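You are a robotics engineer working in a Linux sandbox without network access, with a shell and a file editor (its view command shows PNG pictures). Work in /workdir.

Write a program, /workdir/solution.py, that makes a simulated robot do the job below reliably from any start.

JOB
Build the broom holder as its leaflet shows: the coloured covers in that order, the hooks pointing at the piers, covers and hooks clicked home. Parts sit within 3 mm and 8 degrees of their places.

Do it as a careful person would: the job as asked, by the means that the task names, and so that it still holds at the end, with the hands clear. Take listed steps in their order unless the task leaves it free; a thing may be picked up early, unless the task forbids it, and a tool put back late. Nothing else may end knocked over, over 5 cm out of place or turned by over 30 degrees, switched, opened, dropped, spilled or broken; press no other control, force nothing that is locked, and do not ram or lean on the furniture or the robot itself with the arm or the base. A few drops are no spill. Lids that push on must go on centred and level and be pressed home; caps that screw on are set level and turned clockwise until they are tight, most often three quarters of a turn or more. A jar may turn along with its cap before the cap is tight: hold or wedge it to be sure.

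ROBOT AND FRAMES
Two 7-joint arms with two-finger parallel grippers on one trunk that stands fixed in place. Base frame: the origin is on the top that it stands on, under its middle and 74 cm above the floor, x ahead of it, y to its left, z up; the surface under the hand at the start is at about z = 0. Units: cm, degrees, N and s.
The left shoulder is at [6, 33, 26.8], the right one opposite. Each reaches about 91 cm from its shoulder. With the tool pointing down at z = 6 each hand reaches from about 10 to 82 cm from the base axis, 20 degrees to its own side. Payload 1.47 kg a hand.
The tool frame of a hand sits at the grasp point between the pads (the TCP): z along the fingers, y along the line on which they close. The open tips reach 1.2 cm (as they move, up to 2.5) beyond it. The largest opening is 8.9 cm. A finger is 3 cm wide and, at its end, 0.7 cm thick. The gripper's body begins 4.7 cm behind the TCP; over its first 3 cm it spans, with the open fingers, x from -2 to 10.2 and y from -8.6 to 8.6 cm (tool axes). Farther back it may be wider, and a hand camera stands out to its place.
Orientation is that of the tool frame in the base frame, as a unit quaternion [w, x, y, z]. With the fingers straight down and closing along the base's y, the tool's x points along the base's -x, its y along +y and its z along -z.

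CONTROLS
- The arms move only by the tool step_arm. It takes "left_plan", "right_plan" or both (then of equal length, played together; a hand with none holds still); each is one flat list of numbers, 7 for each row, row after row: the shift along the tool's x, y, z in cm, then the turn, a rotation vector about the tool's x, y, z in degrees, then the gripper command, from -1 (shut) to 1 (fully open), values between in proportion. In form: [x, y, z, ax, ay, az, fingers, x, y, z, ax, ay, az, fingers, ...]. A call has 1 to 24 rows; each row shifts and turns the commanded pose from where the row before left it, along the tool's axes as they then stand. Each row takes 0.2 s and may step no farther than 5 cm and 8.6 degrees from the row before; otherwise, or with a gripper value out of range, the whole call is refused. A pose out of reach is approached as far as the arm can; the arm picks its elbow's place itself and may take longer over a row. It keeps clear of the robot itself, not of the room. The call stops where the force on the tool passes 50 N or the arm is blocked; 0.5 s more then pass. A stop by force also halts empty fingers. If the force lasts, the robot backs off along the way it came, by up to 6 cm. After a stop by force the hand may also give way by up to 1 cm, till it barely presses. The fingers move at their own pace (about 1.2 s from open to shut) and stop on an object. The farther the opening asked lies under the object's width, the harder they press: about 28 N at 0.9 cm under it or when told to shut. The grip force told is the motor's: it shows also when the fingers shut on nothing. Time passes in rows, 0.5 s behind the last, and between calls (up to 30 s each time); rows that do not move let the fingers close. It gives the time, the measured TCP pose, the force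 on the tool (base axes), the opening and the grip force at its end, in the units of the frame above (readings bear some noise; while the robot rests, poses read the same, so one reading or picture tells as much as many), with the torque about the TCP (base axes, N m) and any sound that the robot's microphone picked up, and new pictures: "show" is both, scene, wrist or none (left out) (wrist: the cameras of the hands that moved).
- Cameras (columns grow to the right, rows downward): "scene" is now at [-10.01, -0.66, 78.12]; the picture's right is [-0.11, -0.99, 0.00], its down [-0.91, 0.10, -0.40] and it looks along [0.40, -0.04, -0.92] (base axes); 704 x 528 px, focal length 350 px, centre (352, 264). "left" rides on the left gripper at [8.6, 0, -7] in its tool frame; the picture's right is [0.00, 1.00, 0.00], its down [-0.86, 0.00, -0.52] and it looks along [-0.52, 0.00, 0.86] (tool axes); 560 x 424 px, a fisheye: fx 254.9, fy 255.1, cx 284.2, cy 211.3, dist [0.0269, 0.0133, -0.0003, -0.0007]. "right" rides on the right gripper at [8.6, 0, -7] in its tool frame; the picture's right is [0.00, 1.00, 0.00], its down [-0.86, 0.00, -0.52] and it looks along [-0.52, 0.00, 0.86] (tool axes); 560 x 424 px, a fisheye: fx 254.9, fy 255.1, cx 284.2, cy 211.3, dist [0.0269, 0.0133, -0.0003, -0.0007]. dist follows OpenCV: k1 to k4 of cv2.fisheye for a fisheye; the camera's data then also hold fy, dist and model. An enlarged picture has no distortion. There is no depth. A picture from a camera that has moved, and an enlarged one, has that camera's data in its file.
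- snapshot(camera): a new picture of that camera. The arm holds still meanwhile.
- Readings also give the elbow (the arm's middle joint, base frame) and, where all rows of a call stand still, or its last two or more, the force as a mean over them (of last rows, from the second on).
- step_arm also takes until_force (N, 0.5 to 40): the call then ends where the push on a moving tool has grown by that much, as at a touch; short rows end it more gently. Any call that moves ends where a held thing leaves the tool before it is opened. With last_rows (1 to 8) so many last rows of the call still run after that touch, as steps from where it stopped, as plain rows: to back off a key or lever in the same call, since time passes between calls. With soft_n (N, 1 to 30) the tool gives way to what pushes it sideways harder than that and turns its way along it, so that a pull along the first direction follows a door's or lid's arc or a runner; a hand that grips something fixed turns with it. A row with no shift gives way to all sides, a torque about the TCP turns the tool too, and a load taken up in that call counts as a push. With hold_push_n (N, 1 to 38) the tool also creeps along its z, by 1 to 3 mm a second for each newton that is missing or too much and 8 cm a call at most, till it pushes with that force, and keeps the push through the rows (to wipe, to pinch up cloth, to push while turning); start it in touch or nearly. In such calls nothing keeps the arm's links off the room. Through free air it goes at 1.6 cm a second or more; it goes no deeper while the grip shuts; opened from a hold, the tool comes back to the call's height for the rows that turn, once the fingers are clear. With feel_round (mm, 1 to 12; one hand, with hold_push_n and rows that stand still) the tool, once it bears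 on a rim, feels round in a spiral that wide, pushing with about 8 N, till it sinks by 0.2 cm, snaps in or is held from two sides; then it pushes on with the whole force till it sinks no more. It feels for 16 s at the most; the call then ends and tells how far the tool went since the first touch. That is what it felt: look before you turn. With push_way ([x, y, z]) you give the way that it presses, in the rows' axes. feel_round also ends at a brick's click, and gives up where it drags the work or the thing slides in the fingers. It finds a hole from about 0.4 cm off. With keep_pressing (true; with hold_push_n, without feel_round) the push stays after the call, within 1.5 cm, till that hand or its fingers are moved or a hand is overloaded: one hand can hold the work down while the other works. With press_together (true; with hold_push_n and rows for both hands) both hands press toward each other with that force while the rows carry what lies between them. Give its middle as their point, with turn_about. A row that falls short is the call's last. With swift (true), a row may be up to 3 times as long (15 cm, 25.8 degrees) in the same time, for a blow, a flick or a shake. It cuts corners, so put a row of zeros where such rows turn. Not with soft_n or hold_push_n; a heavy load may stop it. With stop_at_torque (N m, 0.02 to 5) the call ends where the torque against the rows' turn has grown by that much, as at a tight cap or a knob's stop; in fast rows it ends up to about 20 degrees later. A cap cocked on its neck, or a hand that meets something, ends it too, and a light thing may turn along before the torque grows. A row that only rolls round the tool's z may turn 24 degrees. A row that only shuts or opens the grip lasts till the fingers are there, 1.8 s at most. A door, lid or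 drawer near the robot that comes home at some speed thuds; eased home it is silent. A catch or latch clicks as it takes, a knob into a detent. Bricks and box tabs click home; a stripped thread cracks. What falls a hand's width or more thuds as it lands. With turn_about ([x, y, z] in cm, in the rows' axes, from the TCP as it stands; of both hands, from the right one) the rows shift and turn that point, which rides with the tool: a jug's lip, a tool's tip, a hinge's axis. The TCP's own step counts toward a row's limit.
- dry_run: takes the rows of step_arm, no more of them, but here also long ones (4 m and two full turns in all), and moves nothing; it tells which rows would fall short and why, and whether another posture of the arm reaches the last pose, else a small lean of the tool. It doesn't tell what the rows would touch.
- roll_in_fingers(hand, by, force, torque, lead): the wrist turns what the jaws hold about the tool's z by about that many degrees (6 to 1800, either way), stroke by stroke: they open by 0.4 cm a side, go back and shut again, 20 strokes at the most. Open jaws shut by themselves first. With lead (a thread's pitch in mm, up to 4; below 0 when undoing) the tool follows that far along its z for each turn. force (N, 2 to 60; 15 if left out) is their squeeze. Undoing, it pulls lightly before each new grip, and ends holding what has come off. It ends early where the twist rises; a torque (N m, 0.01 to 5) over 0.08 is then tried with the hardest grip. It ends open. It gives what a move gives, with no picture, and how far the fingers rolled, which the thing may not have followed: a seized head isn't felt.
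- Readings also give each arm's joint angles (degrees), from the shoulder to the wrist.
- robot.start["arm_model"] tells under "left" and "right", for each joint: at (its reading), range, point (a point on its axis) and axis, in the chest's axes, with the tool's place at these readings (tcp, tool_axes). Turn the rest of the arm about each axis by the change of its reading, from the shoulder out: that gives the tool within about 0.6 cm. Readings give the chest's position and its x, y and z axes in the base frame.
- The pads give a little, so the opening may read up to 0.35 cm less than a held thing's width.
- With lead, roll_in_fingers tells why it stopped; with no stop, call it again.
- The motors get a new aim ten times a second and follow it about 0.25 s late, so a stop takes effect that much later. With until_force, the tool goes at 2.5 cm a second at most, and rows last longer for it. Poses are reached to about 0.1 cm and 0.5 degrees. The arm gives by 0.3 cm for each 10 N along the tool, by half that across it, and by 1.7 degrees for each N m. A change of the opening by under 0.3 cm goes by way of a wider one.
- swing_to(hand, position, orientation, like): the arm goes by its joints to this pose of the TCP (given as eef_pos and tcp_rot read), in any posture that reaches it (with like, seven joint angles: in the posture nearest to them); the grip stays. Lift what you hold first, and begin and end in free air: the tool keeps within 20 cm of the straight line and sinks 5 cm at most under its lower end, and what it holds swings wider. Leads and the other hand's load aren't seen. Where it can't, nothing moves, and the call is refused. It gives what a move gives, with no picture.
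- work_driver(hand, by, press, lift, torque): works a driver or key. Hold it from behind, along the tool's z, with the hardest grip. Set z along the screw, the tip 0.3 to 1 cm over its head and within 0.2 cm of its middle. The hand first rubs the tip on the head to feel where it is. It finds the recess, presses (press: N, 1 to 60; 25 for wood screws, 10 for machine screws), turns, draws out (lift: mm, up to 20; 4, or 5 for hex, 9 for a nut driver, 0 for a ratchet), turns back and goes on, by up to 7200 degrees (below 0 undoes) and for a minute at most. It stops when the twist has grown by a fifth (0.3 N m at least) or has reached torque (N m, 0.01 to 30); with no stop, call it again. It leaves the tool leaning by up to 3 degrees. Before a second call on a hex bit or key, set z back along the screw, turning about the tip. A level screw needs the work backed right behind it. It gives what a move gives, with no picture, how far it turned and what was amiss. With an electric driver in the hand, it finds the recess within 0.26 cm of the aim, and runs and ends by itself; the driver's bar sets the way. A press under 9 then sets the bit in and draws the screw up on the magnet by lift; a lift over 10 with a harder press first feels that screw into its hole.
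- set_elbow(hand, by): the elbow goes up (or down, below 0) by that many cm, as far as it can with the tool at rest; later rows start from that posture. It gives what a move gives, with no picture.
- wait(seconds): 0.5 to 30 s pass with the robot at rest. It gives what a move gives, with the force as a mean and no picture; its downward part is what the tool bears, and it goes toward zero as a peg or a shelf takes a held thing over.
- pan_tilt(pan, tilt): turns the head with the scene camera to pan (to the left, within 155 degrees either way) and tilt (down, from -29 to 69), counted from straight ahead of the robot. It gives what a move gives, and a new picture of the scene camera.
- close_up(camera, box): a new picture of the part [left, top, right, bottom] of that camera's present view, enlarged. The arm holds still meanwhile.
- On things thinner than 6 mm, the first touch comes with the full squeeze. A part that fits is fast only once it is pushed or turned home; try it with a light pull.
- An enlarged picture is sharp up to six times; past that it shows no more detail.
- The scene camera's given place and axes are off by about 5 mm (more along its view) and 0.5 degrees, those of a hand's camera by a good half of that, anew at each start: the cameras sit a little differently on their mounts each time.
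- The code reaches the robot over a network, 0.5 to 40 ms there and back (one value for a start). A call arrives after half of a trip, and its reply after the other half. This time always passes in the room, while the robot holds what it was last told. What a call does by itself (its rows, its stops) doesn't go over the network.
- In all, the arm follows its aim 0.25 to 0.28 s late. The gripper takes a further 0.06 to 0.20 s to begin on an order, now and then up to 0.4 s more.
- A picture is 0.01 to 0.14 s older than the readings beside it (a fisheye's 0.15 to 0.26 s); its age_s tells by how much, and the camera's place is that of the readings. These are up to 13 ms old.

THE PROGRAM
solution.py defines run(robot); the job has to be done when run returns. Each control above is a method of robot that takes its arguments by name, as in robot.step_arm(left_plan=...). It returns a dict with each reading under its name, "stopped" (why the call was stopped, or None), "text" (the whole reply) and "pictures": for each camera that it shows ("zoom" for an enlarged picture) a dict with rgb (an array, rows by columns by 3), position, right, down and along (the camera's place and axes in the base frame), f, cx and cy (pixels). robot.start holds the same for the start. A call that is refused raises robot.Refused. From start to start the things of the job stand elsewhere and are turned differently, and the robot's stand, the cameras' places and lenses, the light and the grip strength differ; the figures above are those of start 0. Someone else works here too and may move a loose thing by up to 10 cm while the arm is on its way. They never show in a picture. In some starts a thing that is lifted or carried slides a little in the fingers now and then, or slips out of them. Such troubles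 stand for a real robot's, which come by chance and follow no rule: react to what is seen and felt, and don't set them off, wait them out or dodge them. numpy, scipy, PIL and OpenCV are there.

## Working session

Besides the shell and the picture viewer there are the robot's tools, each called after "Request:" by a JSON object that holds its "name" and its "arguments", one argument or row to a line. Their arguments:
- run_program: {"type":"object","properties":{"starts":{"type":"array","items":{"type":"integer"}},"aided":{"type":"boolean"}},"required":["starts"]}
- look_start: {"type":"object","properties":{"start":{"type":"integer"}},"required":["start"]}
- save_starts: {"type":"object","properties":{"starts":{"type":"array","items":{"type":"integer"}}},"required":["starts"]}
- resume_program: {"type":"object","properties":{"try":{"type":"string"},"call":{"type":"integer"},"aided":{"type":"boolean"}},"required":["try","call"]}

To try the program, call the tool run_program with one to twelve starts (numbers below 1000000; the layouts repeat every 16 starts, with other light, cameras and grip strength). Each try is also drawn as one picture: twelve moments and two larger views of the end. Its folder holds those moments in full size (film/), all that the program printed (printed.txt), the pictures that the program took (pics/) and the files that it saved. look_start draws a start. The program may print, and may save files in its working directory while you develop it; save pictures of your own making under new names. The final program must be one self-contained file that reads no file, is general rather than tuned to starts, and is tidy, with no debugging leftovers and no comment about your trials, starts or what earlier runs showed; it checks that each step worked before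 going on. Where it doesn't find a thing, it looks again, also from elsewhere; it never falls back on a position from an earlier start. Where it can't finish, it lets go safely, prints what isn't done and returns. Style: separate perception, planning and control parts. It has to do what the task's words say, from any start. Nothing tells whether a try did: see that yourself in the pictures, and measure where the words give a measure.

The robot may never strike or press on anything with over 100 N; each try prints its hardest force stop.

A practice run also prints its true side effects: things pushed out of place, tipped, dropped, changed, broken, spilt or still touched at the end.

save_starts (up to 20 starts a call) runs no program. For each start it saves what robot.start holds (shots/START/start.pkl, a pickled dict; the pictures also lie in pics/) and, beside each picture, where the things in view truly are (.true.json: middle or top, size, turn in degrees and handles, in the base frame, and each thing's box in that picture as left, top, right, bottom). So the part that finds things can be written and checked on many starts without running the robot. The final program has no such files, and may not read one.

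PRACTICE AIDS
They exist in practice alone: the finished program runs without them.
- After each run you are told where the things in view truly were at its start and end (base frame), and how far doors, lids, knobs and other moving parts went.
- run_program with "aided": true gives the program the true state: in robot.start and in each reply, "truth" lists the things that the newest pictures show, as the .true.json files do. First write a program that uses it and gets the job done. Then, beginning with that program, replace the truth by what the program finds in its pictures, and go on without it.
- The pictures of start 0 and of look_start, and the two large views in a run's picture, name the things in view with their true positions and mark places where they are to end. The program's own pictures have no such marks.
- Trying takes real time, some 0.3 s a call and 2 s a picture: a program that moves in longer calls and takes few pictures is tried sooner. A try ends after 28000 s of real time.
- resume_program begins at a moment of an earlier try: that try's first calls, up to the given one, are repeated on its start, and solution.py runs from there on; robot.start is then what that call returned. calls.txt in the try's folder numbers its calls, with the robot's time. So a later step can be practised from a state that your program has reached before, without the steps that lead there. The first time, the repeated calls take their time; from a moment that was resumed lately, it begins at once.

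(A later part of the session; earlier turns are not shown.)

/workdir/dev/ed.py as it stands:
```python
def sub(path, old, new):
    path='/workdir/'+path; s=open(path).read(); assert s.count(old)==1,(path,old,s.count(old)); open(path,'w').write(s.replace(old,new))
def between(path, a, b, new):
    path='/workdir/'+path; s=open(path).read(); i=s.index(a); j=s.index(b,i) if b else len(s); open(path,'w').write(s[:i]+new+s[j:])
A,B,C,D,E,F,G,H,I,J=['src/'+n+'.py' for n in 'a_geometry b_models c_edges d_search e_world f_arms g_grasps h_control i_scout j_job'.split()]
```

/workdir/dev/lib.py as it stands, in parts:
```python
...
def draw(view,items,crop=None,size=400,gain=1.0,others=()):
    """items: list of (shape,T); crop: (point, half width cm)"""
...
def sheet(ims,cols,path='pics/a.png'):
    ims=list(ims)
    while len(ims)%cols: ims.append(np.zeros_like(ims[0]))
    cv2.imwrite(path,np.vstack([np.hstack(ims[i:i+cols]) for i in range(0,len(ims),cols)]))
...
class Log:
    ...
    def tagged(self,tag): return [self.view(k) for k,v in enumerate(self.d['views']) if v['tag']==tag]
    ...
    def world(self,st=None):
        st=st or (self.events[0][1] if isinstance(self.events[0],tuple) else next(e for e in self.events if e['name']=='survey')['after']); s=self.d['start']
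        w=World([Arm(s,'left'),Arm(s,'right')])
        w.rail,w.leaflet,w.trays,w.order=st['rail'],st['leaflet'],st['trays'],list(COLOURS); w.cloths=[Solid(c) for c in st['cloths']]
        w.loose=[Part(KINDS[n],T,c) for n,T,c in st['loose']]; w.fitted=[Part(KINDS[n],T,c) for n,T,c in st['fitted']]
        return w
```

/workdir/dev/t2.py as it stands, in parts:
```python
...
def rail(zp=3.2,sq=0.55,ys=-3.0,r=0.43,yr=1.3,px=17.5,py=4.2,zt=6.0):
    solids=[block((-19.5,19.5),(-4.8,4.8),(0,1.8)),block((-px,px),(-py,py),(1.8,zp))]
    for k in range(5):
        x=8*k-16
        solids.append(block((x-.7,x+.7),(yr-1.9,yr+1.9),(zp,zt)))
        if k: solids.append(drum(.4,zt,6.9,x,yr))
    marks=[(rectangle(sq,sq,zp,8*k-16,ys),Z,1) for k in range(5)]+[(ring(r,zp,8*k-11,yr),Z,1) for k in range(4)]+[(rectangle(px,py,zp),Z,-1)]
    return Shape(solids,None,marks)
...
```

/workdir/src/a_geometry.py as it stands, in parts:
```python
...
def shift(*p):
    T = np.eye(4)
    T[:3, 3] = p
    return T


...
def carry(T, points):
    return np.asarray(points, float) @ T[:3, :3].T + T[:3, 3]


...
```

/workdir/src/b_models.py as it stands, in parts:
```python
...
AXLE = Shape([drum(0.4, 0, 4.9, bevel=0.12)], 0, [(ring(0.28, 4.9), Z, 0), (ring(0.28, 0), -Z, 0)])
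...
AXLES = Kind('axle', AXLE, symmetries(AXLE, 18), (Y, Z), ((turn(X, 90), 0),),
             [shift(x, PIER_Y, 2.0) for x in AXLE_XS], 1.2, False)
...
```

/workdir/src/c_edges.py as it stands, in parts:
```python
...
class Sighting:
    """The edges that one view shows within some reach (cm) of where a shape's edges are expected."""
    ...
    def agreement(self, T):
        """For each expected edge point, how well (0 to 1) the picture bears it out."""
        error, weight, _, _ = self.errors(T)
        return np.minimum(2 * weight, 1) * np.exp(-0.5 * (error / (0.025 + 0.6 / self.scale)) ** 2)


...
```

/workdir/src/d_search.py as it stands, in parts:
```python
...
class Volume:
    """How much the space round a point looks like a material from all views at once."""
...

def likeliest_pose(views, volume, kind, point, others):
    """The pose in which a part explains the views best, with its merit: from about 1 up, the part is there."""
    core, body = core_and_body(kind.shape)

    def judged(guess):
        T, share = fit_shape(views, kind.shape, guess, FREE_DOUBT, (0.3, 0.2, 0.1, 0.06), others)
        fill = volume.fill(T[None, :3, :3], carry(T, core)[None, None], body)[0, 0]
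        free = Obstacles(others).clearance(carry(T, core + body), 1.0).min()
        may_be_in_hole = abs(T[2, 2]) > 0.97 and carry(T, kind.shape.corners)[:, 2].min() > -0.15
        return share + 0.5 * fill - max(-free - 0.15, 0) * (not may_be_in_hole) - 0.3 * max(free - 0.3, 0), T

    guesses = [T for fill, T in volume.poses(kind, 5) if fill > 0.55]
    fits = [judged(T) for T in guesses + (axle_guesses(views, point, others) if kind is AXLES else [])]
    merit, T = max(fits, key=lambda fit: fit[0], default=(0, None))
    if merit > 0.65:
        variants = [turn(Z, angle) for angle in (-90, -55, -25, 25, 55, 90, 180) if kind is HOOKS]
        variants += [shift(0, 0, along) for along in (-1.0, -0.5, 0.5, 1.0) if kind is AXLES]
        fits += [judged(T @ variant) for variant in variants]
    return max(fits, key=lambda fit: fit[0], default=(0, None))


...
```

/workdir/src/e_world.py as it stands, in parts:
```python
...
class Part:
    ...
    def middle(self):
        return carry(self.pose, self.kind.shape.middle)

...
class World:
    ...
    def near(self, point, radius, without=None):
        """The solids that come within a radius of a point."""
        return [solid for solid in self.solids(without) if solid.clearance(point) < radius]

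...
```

```bash
cd /workdir && grep -h "slipped" runs/0[12]*/printed.txt runs/03[0-3]*/printed.txt | sort | uniq -c; ls -d runs/01[4-9]* runs/02* runs/03[0-3]* | wc -l; grep -v "REFUSED\|sight_rail\|bring#\|fetch#\|look_for\|-> $\|no travel\|pick#[0-9]* axle\|put_down" runs/035_start249/trace.txt | sed -n '/survey#133/,$p' | cut -c17-150 | head -120
```

```text
      1 Trying again: the hook slipped out of the fingers.
      5 Trying again: the roller slipped out of the fingers.
45
 survey#133 
  inspect#134 [ -1.   -29.5    2.28] steel -> [] best 0.42
  inspect#135 [  5.25 -40.75   1.64] steel -> [] best 0.33
  inspect#136 [  8.75 -57.     2.5 ] steel -> [] best 0.16
  inspect#137 [-1.   29.    1.27] steel -> [] best 0.35
  inspect#138 [23.15 35.94  2.5 ] steel -> [] best 0.61
  inspect#139 [23.3  44.74  2.5 ] steel -> axle@[19.2 46.6  0.6][0.0] best 0.71
 survey#133 -> rail [33.96  6.35 -0.  ] -80.9 ['red', 'yellow', 'green', 'blue'] {'axle': 2, 'roller': 4, 'cover': 4, 'hook': 5}
  free_up#147 axle@[34.  48.8  0.8]
   confirm#148 SETBACK the axle was not where it had been [0.48]
   free_up#147 SETBACK the axle was not where it had been [0.48]
  inspect#150 [33.96 48.85  0.82] steel -> axle@[33.9 48.9  0.7][0.01] best 0.74
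  free_up#158 axle@[33.9 48.9  0.7]
   confirm#159 left axle@[33.9 48.9  0.7] -> d[-0.01  0.13 -1.4 ] share 0.60
       touch step_arm 2.0 [34.41 48.51  3.82] F [0.5, -0.5, 2.0]
   free_up#158 SETBACK the axle lay too tight to be gripped [0.6]
  inspect#161 [31.56 46.6   0.7 ] steel -> axle@[35.  47.8  0.9][-0.0] best 0.66
  free_up#169 axle@[35.  47.8  0.9]
   confirm#170 left axle@[35.  47.8  0.9] -> d[0.39 0.12 0.23] share 0.85
       touch step_arm 4.0 [31.96 46.85  3.82] F [-0.3, -0.1, 0.8]
   free_up#169 SETBACK the axle lay too tight to be gripped [0.85]
  inspect#172 [36.86 48.27  0.88] steel -> axle@[31.6 46.4  0.7][-0.02] best 0.76
  approach#177 axle@[31.6 46.4  0.7]  -> left grip(w4.9 c2.96) at[31.31 44.94  2.92] tilt2
   confirm#179 left axle@[31.6 46.4  0.7] -> d[-0.15 -0.05  0.35] share 0.79
       touch step_arm 6.0 [31.22 44.86  5.32] F [-0.6, 1.2, 2.2]
   pick#178 SETBACK the axle was not gripped [0.79]
  inspect#181 [31.44 46.33  0.74] steel -> axle@[31.6 46.5  0.8][0.02] best 0.80
  free_up#189 axle@[19.2 46.6  0.6]
   confirm#190 SETBACK the axle was not where it had been [0.42]
   free_up#189 SETBACK the axle was not where it had been [0.42]
  inspect#192 [19.24 46.57  0.59] steel -> axle@[19.9 47.3  0.8][-0.0] best 0.76
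  approach#194 axle@[19.9 47.3  0.8]  -> left grip(w0.8 c1.85) at[16.7  47.4   3.02] tilt60
   confirm#196 SETBACK the axle was not where it had been [0.43]
   pick#195 SETBACK the axle was not where it had been [0.43]
  inspect#198 [19.89 47.26  0.84] steel -> axle@[20.  47.2  0.8][0.03] best 0.61
  approach#203 axle@[31.6 46.5  0.8]  -> left grip(w4.9 c2.96) at[31.23 44.98  2.93] tilt1
   confirm#205 left axle@[31.6 46.5  0.8] -> d[-0.02 -0.09 -1.52] share 0.86
       touch step_arm 6.0 [31.12 44.82  5.19] F [-0.5, -1.1, 2.0]
   pick#204 SETBACK the axle was not gripped [0.86]
  inspect#207 [31.56 46.3   0.8 ] steel -> axle@[31.6 46.5  0.8][0.0] best 0.84
  approach#210 axle@[31.6 46.5  0.8]  -> left grip(w0.8 c3.27) at[29.73 46.6   3.25] tilt60
]   confirm#212 left axle@[31.6 46.5  0.8] -> d[-0.28  0.15 -0.28] share 0.74
]   pick#211 SETBACK the axle slipped out of the fingers [0.74]
]  inspect#214 [31.32 46.8   2.2 ] steel -> axle@[31.6 44.1  0.9][-0.0] best 0.82
]  approach#219 axle@[31.6 44.1  0.9]  -> left grip(w4.9 c2.01) at[31.68 42.92  2.88] tilt0
]   confirm#221 left axle@[31.6 44.1  0.9] -> d[ 0.04 -0.24  0.34] share 0.75
]       touch step_arm 6.0 [31.71 42.76  5.26] F [-0.8, -0.7, 1.6]
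]   pick#220 SETBACK the axle was not gripped [0.75]
]  inspect#223 [31.66 43.89  0.86] steel -> axle@[31.6 44.1  0.8][0.02] best 0.68
]  approach#226 axle@[31.6 44.1  0.8]  -> left grip(w0.8 c3.09) at[33.74 44.48  3.49] tilt44
]   confirm#228 left axle@[31.6 44.1  0.8] -> d[ 0.05  0.03 -0.68] share 0.70
]       touch step_arm 6.0 [36.03 44.82  5.79] F [0.5, 0.4, 1.7]
]   pick#227 SETBACK the axle was not gripped [0.7]
]  inspect#230 [31.67 44.15  0.84] steel -> axle@[33.3 46.7  0.8][0.0] best 0.70
]  free_up#238 axle@[20.  47.2  0.8]
]   confirm#239 SETBACK the axle was not where it had been [0.4]
]   free_up#238 SETBACK the axle was not where it had been [0.4]
]  inspect#241 [20.   47.18  0.81] steel -> axle@[19.8 46.3  0.8][-0.0] best 0.66
]  approach#244 axle@[19.8 46.3  0.8]  -> left grip(w0.8 c1.85) at[16.65 46.36  2.94] tilt60
]   confirm#246 left axle@[19.8 46.3  0.8] -> d[0.08 0.18 0.27] share 0.52
]       touch step_arm 6.0 [15.27 46.57  3.89] F [-0.3, 0.0, 0.8]
]   pick#245 SETBACK the axle was not gripped [0.52]
]  inspect#248 [19.91 46.53  0.76] steel -> axle@[19.7 46.1  0.9][-0.01] best 0.60
]  approach#251 axle@[19.7 46.1  0.9]  -> left grip(w0.8 c1.80) at[16.91 46.37  3.22] tilt45
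]   confirm#253 SETBACK the axle was not where it had been [0.45]
]   pick#252 SETBACK the axle was not where it had been [0.45]
]  inspect#255 [19.68 46.13  0.86] steel -> axle@[19.7 46.   0.7][-0.0] best 0.65
]  free_up#263 axle@[33.3 46.7  0.8]
]   confirm#264 left axle@[33.3 46.7  0.8] -> d[ 0.18 -0.01  0.18] share 0.67
]       touch step_arm 4.0 [34.21 48.39  3.3 ] F [-1.5, -0.4, 5.2]
]   free_up#263 SETBACK the axle lay too tight to be gripped [0.67]
]  inspect#266 [31.63 45.66  0.83] steel -> axle@[31.8 43.9  0.8][0.01] best 0.71
]  approach#271 axle@[31.8 43.9  0.8]  -> left grip(w4.9 c2.19) at[31.83 43.14  3.17] tilt11
]   confirm#273 left axle@[31.8 43.9  0.8] -> d[-0.01 -0.05  0.92] share 0.80
]       touch step_arm 6.0 [31.85 43.58  5.26] F [-0.9, -0.5, 2.3]
]   pick#272 SETBACK the axle was not gripped [0.8]
]  inspect#275 [31.81 43.9   0.84] steel -> axle@[31.8 43.9  0.9][0.0] best 0.84
]  approach#280 axle@[31.8 43.9  0.9]  -> left grip(w4.9 c2.19) at[31.91 42.61  2.95] tilt2
]   confirm#282 left axle@[31.8 43.9  0.9] -> d[ 0.2  -0.2   0.06] share 0.79
]       touch step_arm 6.0 [32.21 42.36  5.18] F [-1.2, -0.6, 1.8]
]   pick#281 SETBACK the axle was not gripped [0.79]
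]  inspect#284 [32.04 43.69  0.85] steel -> axle@[31.8 43.9  0.8][-0.01] best 0.81
]  approach#289 axle@[31.8 43.9  0.8]  -> left grip(w4.9 c2.20) at[31.84 42.65  2.89] tilt2
]   confirm#291 left axle@[31.8 43.9  0.8] -> d[ 0.02  0.   -0.01] share 0.92
]       touch step_arm 6.0 [31.76 42.56  5.11] F [-0.9, -0.6, 1.7]
]   pick#290 SETBACK the axle was not gripped [0.92]
]  inspect#293 [31.81 43.9   0.77] steel -> axle@[32.1 46.4  0.9][-0.0] best 0.62
]  approach#297 axle@[32.1 46.4  0.9]  -> left grip(w4.9 c2.96) at[32.   48.03  2.92] tilt4
]   confirm#299 left axle@[32.1 46.4  0.9] -> d[-0.27  0.36 -0.12] share 0.65
]   pick#298 SETBACK the axle was not gripped [0.65]
]  inspect#301 [31.79 46.72  0.89] steel -> axle@[31.7 44.   0.7][-0.0] best 0.67
]  approach#306 axle@[31.7 44.   0.7]  -> left grip(w4.9 c2.96) at[31.71 43.23  3.16] tilt53
]   confirm#308 left axle@[31.7 44.   0.7] -> d[-0.51 -0.28  0.07] share 0.75
]       touch step_arm 6.0 [31.41 39.82  5.55] F [-0.3, -0.6, 0.0]
]   pick#307 SETBACK the axle was not gripped [0.75]
]  inspect#310 [31.16 43.76  0.67] steel -> axle@[31.8 44.1  0.8][0.01] best 0.68
]  approach#315 axle@[31.8 44.1  0.8]  -> left grip(w4.9 c2.20) at[31.79 43.32  3.14] tilt11
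]   confirm#317 left axle@[31.8 44.1  0.8] -> d[0.01 0.24 0.12] share 0.68
]       touch step_arm 6.0 [31.76 43.96  5.21] F [-1.3, 0.8, 0.9]
]   pick#316 SETBACK the axle was not gripped [0.68]
]  inspect#319 [31.77 44.33  0.8 ] steel -> axle@[33.2 46.6  0.8][0.0] best 0.59
]  free_up#327 axle@[33.2 46.6  0.8]
]   confirm#328 left axle@[33.2 46.6  0.8] -> d[-0.13  0.36  0.03] share 0.86
]       touch step_arm 4.0 [33.14 48.31  3.29] F [0.4, 0.1, 0.0]
]   free_up#327 SETBACK the axle lay too tight to be gripped [0.86]
]  inspect#330 [31.22 45.88  0.79] steel -> axle@[33.4 46.2  0.8][0.03] best 0.63
]  free_up#338 axle@[33.4 46.2  0.8]
]   confirm#339 left axle@[33.4 46.2  0.8] -> d[ 0.    0.38 -1.77] share 0.69
]       touch step_arm 4.0 [33.04 47.35  3.18] F [0.4, 1.0, 0.2]
]   free_up#338 SETBACK the axle lay too tight to be gripped [0.69]
]  inspect#341 [31.67 45.    0.78] steel -> axle@[33.2 45.6  0.9][0.03] best 0.62
]  free_up#349 axle@[19.7 46.   0.7]
]   confirm#350 SETBACK the axle was not where it had been [0.27]
]   free_up#349 SETBACK the axle was not where it had been [0.27]
]  inspect#352 [19.72 46.05  0.71] steel -> axle@[19.8 44.4  0.7][0.01] best 0.67
]  free_up#360 axle@[33.2 45.6  0.9]
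]   confirm#361 left axle@[33.2 45.6  0.9] -> d[-0.51  0.31  0.02] share 0.62
]   free_up#360 SETBACK the axle lay too tight to be gripped [0.62]
]  inspect#363 [31.25 44.39  0.89] steel -> axle@[29.7 41.8  0.8][0.0] best 0.80
]  approach#368 axle@[29.7 41.8  0.8]  -> left grip(w4.9 c2.06) at[29.75 41.37  3.12] tilt13
```

```bash
cd /workdir && cat > dev/v1.py <<'EOF'
exec(open('/workdir/dev/lib.py').read())
def things(v):
    t=v['truth']; return (t['things'] if isinstance(t,dict) else t) or []
if __name__=='__main__':
  ims=[]
  for run in ('035_start249','035_start248','034_start246','034_start247'):
    L=Log(run)
    for e in L.events:
        if e['name']!='inspect': continue
        new=e['after']['loose'][len(e['before']['loose']):]
        raw=[v for v in L.d['views'] if v['tag']==e['tag']]
        if not raw: continue
        T=[x for v in raw for x in things(v) if 'axle' in x['name']]
        for n,P,c in new:
            if n!='axle': continue
            m=carry(P,AXLE.middle); d=min([np.linalg.norm(x['centre']-m) for x in T],default=99)
            if d>0.3:
                print(run,e['tag'],m.round(1),'off',round(d,2))
                if len(ims)<24 and e['tag'] in sys.argv:
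                    ims+=[draw(v,[(AXLE,P)],(m,5),300,1.3) for v in L.tagged(e['tag'])[:4]]
  if ims: sheet(ims,4)
EOF
timeout 300 python3 dev/v1.py inspect53 inspect139 inspect192 inspect255
```

```text
035_start249 inspect53 [ 38.1 -10.5   3.6] off 20.37
035_start249 inspect89 [19.4 -4.2  0.3] off 0.31
035_start249 inspect139 [19.2 46.6  0.6] off 14.95
035_start249 inspect161 [35.  47.8  0.9] off 3.78
035_start249 inspect192 [19.9 47.3  0.8] off 11.74
035_start249 inspect198 [20.  47.2  0.8] off 11.62
035_start249 inspect230 [33.3 46.7  0.8] off 3.11
035_start249 inspect241 [19.8 46.3  0.8] off 11.97
035_start249 inspect248 [19.7 46.1  0.9] off 12.42
035_start249 inspect255 [19.7 46.   0.7] off 12.37
035_start249 inspect293 [32.1 46.4  0.9] off 2.49
035_start249 inspect319 [33.2 46.6  0.8] off 3.06
035_start249 inspect330 [33.4 46.2  0.8] off 3.35
035_start249 inspect341 [33.2 45.6  0.9] off 3.62
035_start249 inspect352 [19.8 44.4  0.7] off 10.96
035_start249 inspect372 [28.4 44.   0.8] off 2.53
035_start249 inspect379 [32.3 44.5  0.8] off 3.72
035_start249 inspect399 [28.3 45.2  0.8] off 2.42
035_start249 inspect416 [26.7 44.8  0.8] off 2.97
035_start249 inspect427 [30.7 43.5  0.8] off 2.58
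035_start249 inspect434 [33.5 44.1  0.8] off 4.65
035_start249 inspect445 [16.6 41.7  0.7] off 13.43
035_start248 inspect39 [34.3 15.8  2.1] off 3.52
```

View /workdir/pics/a.png

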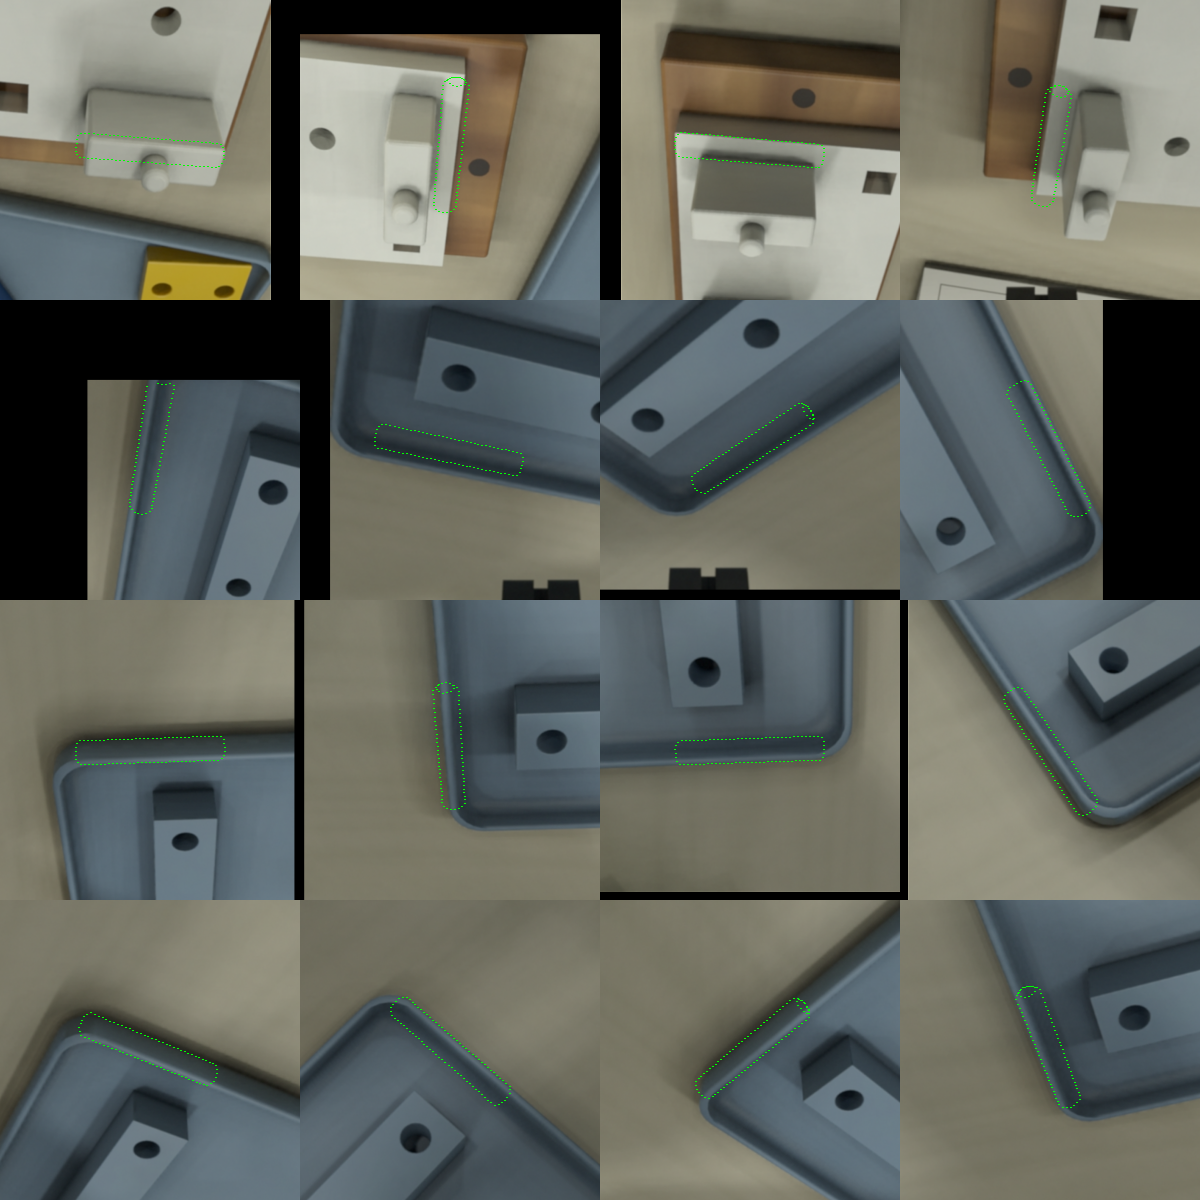

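```bash
cd /workdir && cat > dev/v2.py <<'EOF'
exec(open('/workdir/dev/v1.py').read().split("if __name__")[0])
def feats(views,T,others):
    ends=[];sides=[]
    for v in views:
        s=Sighting(v,AXLE,T,0.1,others); a=s.agreement(T); e=np.abs(s.points[:,2]-2.45)>2.3
        ends+=list(a[e]); sides+=list(a[~e])
    beyond=[]
    for d in (-4.0,4.0):
        U=T@shift(0,0,d); b=[]
        for v in views:
            s=Sighting(v,AXLE,U,0.1); a=s.agreement(U); e=(np.abs(s.points[:,2]-2.45)<2.3)&(np.abs(s.points[:,2]+d-2.45)>2.8); b+=list(a[e])
        beyond.append(np.sum(b)/max(len(b),10))
    return np.array([np.mean(sides),np.sum(ends)/max(len(ends),8),*sorted(beyond)])
rows=[]
for run in ('035_start249','035_start248','034_start246','034_start247'):
    L=Log(run)
    for e in L.events:
        if e['name']!='inspect': continue
        new=e['after']['loose'][len(e['before']['loose']):]
        raw=[v for v in L.d['views'] if v['tag']==e['tag']]
        T=[x for v in raw for x in things(v) if 'axle' in x['name']]
        for n,P,c in new:
            if n!='axle': continue
            m=carry(P,AXLE.middle); d=min([np.linalg.norm(x['centre']-m) for x in T],default=99)
            w=L.world(e['before'])
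            rows.append((d>0.5,run[-3:],e['tag'],feats(L.tagged(e['tag']),P,w.near(m,10)).round(2)))
for r in sorted(rows,key=lambda r:(r[0],r[3][1])): print(*r)
EOF
timeout 400 python3 dev/v2.py
```

```text
False 249 inspect89 [0.77 0.45 0.02 0.02]
False 249 inspect301 [0.74 0.45 0.   0.17]
False 249 inspect266 [0.7  0.49 0.   0.2 ]
False 249 inspect172 [0.83 0.5  0.25 0.3 ]
False 248 inspect13 [0.72 0.58 0.27 0.4 ]
False 249 inspect390 [0.7  0.59 0.   0.09]
False 249 inspect407 [0.78 0.59 0.   0.09]
False 249 inspect310 [0.69 0.6  0.   0.21]
False 249 inspect363 [0.81 0.6  0.   0.15]
False 249 inspect13 [0.79 0.62 0.18 0.38]
False 249 inspect214 [0.86 0.62 0.   0.22]
False 249 inspect284 [0.84 0.64 0.   0.24]
False 249 inspect63 [0.74 0.65 0.01 0.07]
False 249 inspect223 [0.65 0.65 0.   0.19]
False 249 inspect41 [0.69 0.67 0.16 0.39]
False 249 inspect207 [0.84 0.67 0.21 0.39]
False 249 inspect456 [0.72 0.67 0.   0.07]
False 249 inspect275 [0.86 0.68 0.   0.2 ]
False 248 inspect66 [0.75 0.69 0.08 0.18]
False 248 inspect98 [0.86 0.69 0.01 0.03]
False 249 inspect101 [0.73 0.7  0.   0.  ]
False 249 inspect181 [0.83 0.7  0.22 0.4 ]
False 249 inspect465 [0.79 0.7  0.   0.07]
False 247 inspect23 [0.88 0.7  0.06 0.16]
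False 249 inspect113 [0.85 0.71 0.   0.02]
False 249 inspect150 [0.73 0.71 0.18 0.41]
False 248 inspect77 [0.87 0.72 0.   0.02]
False 249 inspect77 [0.86 0.73 0.   0.01]
False 249 inspect125 [0.8  0.74 0.   0.02]
False 248 inspect47 [0.75 0.74 0.2  0.24]
False 246 inspect23 [0.84 0.75 0.04 0.04]
False 248 inspect58 [0.85 0.83 0.01 0.03]
True 249 inspect139 [0.86 0.22 0.17 0.54]
True 249 inspect445 [0.58 0.22 0.   0.54]
True 249 inspect53 [0.6  0.28 0.03 0.26]
True 249 inspect293 [0.64 0.28 0.57 0.6 ]
True 249 inspect416 [0.7  0.28 0.59 0.68]
True 249 inspect352 [0.7  0.29 0.31 0.58]
True 249 inspect230 [0.74 0.3  0.59 0.68]
True 249 inspect399 [0.76 0.3  0.68 0.68]
True 249 inspect192 [0.81 0.32 0.07 0.7 ]
True 249 inspect255 [0.66 0.32 0.03 0.67]
True 249 inspect372 [0.79 0.32 0.7  0.76]
True 249 inspect161 [0.73 0.33 0.63 0.77]
True 249 inspect198 [0.61 0.33 0.11 0.54]
True 249 inspect427 [0.75 0.33 0.65 0.69]
True 249 inspect241 [0.72 0.34 0.09 0.62]
True 249 inspect319 [0.63 0.34 0.59 0.65]
True 249 inspect248 [0.64 0.35 0.04 0.64]
True 249 inspect330 [0.59 0.35 0.43 0.6 ]
True 249 inspect379 [0.78 0.36 0.36 0.69]
True 249 inspect434 [0.77 0.38 0.7  0.74]
True 248 inspect39 [0.76 0.39 0.27 0.62]
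True 249 inspect341 [0.67 0.4  0.49 0.53]
```

```bash
cd /workdir && python3 - <<'EOF'
exec(open('/workdir/dev/ed.py').read())
sub(D,'''def likeliest_pose(views''','''def end_contrast(views, T, others):
    """How much better the views show an axle's ends than edges running on past them, as those of a rim do."""
    def share(pose, least):
        sightings = [Sighting(view, AXLE, pose, 0.1, others) for view in views]
        seen = np.concatenate([s.agreement(pose)[np.abs(s.points[:, 2] - AXLE.middle[2]) > least] for s in sightings])
        return seen.sum() / max(len(seen), 8)

    return share(T, 2.3) - max(share(T @ shift(0, 0, past), 0.0) for past in (-5.2, 5.2))


def likeliest_pose(views''')
sub(D,'''        return share + 0.5 * fill - max(-free - 0.15, 0) * (not may_be_in_hole) - 0.3 * max(free - 0.3, 0), T
''','''        merit = share + 0.5 * fill - max(-free - 0.15, 0) * (not may_be_in_hole) - 0.3 * max(free - 0.3, 0)
        return merit + (0.7 * (end_contrast(views, T, others) - 0.25) if kind is AXLES else 0), T
''')
EOF
cat > dev/v3.py <<'EOF'
exec(open('/workdir/dev/v1.py').read().split("if __name__")[0])
part=int(sys.argv[1]); n=0
for run in ('035_start249','035_start248','034_start246','034_start247'):
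    L=Log(run)
    for e in L.events:
        if e['name']!='inspect': continue
        raw=[v for v in L.d['views'] if v['tag']==e['tag']]
        if len(raw)<2 or not any(f[0]=='axle' for f in e['fits']): continue
        n+=1
        if n%2!=part: continue
        p=raw[0]['point']; w=L.world(e['before']); views=L.tagged(e['tag']); others=w.near(p,10)
        known=[carry(P,AXLE.middle) for k,P,c in e['before']['loose'] if k=='axle']+[carry(w.rail@P,AXLE.middle) for k,P,c in e['before']['fitted'] if k=='axle']
        T=[x for x in things(raw[0])+things(raw[-1]) if 'axle' in x['name'] and all(np.linalg.norm(x['centre']-k)>1 for k in known)]
        near=min([np.linalg.norm((x['centre']-p)[:2]) for x in T],default=99)
        t0=time.time(); merit,P=likeliest_pose(views,Volume(views,'steel',p,others),AXLES,p,others)
        d=min([np.linalg.norm(x['centre']-carry(P,AXLE.middle)) for x in T],default=99) if P is not None else 99
        print(run[-3:],e['tag'],f'near {near:.1f} merit {merit:.2f} off {d:.2f}', 'TRUE' if d<0.5 else 'false',f'{time.time()-t0:.0f}s',flush=True)
EOF
export OMP_NUM_THREADS=1 OPENBLAS_NUM_THREADS=1; (timeout 560 python3 dev/v3.py 0 > /tmp/v3a.txt & timeout 560 python3 dev/v3.py 1 > /tmp/v3b.txt; wait); cat /tmp/v3a.txt /tmp/v3b.txt | sort -k9,9 -k6,6n | awk '{print $1,$2,$4,$6,$8,$9,$10}' | column -c 200
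```

```text
bash: column: command not found
```

```bash
cd /workdir; ls; wc -l src/*.py; cat /tmp/v3a.txt | head -80; echo ----; cat /tmp/v3b.txt | head -80
```

```text
dev
mk.sh
mo.py
mont.py
pics
runs
shots
solution.py
src
src_v1
src_v2
src_v3
src_v4
src_v5
start0
tl.py
    13 src/0_head.py
   115 src/a_geometry.py
   156 src/b_models.py
   255 src/c_edges.py
   415 src/d_search.py
   159 src/e_world.py
   189 src/f_arms.py
   328 src/g_grasps.py
   199 src/h_control.py
   158 src/i_scout.py
   344 src/j_job.py
  2331 total
249 inspect13 near 0.3 merit 1.28 off 0.09 TRUE 5s
249 inspect41 near 0.3 merit 1.22 off 0.07 TRUE 4s
249 inspect43 near 81.7 merit -0.03 off 78.20 false 5s
249 inspect45 near 8.1 merit 0.64 off 6.14 false 3s
249 inspect47 near 13.3 merit 0.84 off 15.37 false 4s
249 inspect49 near 22.0 merit 0.61 off 26.52 false 5s
249 inspect51 near 32.8 merit 0.50 off 36.61 false 5s
249 inspect53 near 44.3 merit 0.89 off 44.16 false 4s
249 inspect63 near 1.8 merit 1.43 off 0.15 TRUE 5s
249 inspect89 near 0.1 merit 1.41 off 0.12 TRUE 7s
249 inspect113 near 0.1 merit 1.63 off 0.05 TRUE 6s
249 inspect132 near 10.8 merit -0.03 off 6.32 false 7s
249 inspect135 near 37.9 merit 0.73 off 35.49 false 4s
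249 inspect137 near 49.4 merit 0.71 off 51.81 false 4s
249 inspect139 near 55.7 merit 0.65 off 56.95 false 3s
249 inspect161 near 0.2 merit 1.12 off 0.08 TRUE 5s
249 inspect181 near 0.2 merit 1.35 off 0.05 TRUE 5s
249 inspect198 near 58.6 merit 0.84 off 54.64 false 4s
249 inspect214 near 2.7 merit 1.33 off 0.07 TRUE 5s
249 inspect230 near 0.1 merit 0.96 off 0.09 TRUE 6s
249 inspect248 near 12.3 merit 0.97 off 14.83 false 3s
249 inspect266 near 1.8 merit 1.12 off 0.09 TRUE 4s
249 inspect284 near 0.3 merit 1.36 off 0.03 TRUE 6s
249 inspect301 near 2.8 merit 1.11 off 0.23 TRUE 4s
249 inspect319 near 0.4 merit 1.00 off 0.18 TRUE 5s
249 inspect341 near 2.2 merit 0.98 off 0.07 TRUE 6s
249 inspect363 near 3.0 merit 1.43 off 0.04 TRUE 6s
249 inspect379 near 2.5 merit 1.25 off 0.04 TRUE 6s
249 inspect399 near 0.1 merit 1.31 off 0.06 TRUE 6s
249 inspect416 near 0.0 merit 1.35 off 0.05 TRUE 6s
249 inspect434 near 2.7 merit 1.13 off 0.16 TRUE 6s
249 inspect456 near 4.2 merit 1.32 off 0.08 TRUE 6s
248 inspect11 near 16.1 merit 0.52 off 15.07 false 3s
248 inspect39 near 5.5 merit 1.05 off 8.84 false 5s
248 inspect58 near 0.1 merit 1.71 off 0.07 TRUE 6s
248 inspect77 near 0.0 merit 1.64 off 0.03 TRUE 7s
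246 inspect23 near 3.3 merit 1.61 off 0.04 TRUE 4s
----
249 inspect11 near 12.0 merit 0.63 off 13.66 false 3s
249 inspect39 near 13.6 merit 0.75 off 12.60 false 4s
249 inspect42 near 56.8 merit 0.57 off 59.00 false 4s
249 inspect44 near 74.3 merit 0.87 off 69.60 false 6s
249 inspect46 near 16.2 merit 0.67 off 19.54 false 4s
249 inspect48 near 17.1 merit 0.65 off 21.12 false 5s
249 inspect50 near 27.3 merit 0.50 off 27.16 false 4s
249 inspect52 near 38.5 merit 0.54 off 36.62 false 5s
249 inspect61 near 43.8 merit 0.72 off 44.06 false 4s
249 inspect77 near 0.5 merit 1.65 off 0.05 TRUE 7s
249 inspect101 near 0.4 merit 1.50 off 0.07 TRUE 6s
249 inspect125 near 0.0 merit 1.61 off 0.05 TRUE 7s
249 inspect134 near 34.9 merit 0.85 off 35.72 false 3s
249 inspect136 near 50.3 merit 0.12 off 52.28 false 5s
249 inspect138 near 46.9 merit 0.65 off 50.31 false 3s
249 inspect150 near 0.1 merit 1.30 off 0.14 TRUE 4s
249 inspect172 near 5.6 merit 1.21 off 0.07 TRUE 5s
249 inspect192 near 58.0 merit 0.96 off 58.58 false 3s
249 inspect207 near 0.2 merit 1.38 off 0.06 TRUE 5s
249 inspect223 near 0.2 merit 1.24 off 0.06 TRUE 6s
249 inspect241 near 12.0 merit 0.97 off 12.19 false 4s
249 inspect255 near 12.4 merit 0.89 off 14.78 false 4s
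249 inspect275 near 0.1 merit 1.44 off 0.08 TRUE 5s
249 inspect293 near 0.0 merit 1.01 off 0.18 TRUE 6s
249 inspect310 near 0.7 merit 1.18 off 0.04 TRUE 6s
249 inspect330 near 2.2 merit 1.14 off 0.17 TRUE 5s
249 inspect352 near 11.4 merit 0.92 off 15.09 false 3s
249 inspect372 near 0.2 merit 1.26 off 0.04 TRUE 6s
249 inspect390 near 3.2 merit 1.35 off 0.11 TRUE 6s
249 inspect407 near 2.5 merit 1.38 off 0.04 TRUE 6s
249 inspect427 near 2.6 merit 1.03 off 0.20 TRUE 6s
249 inspect445 near 10.7 merit 0.83 off 14.47 false 4s
249 inspect465 near 0.3 merit 1.51 off 0.05 TRUE 6s
248 inspect13 near 1.9 merit 1.19 off 0.13 TRUE 5s
248 inspect47 near 1.5 merit 1.48 off 0.14 TRUE 4s
248 inspect66 near 2.8 merit 1.41 off 0.01 TRUE 5s
248 inspect98 near 0.0 merit 1.60 off 0.04 TRUE 6s
247 inspect23 near 0.8 merit 1.44 off 0.04 TRUE 5s
```

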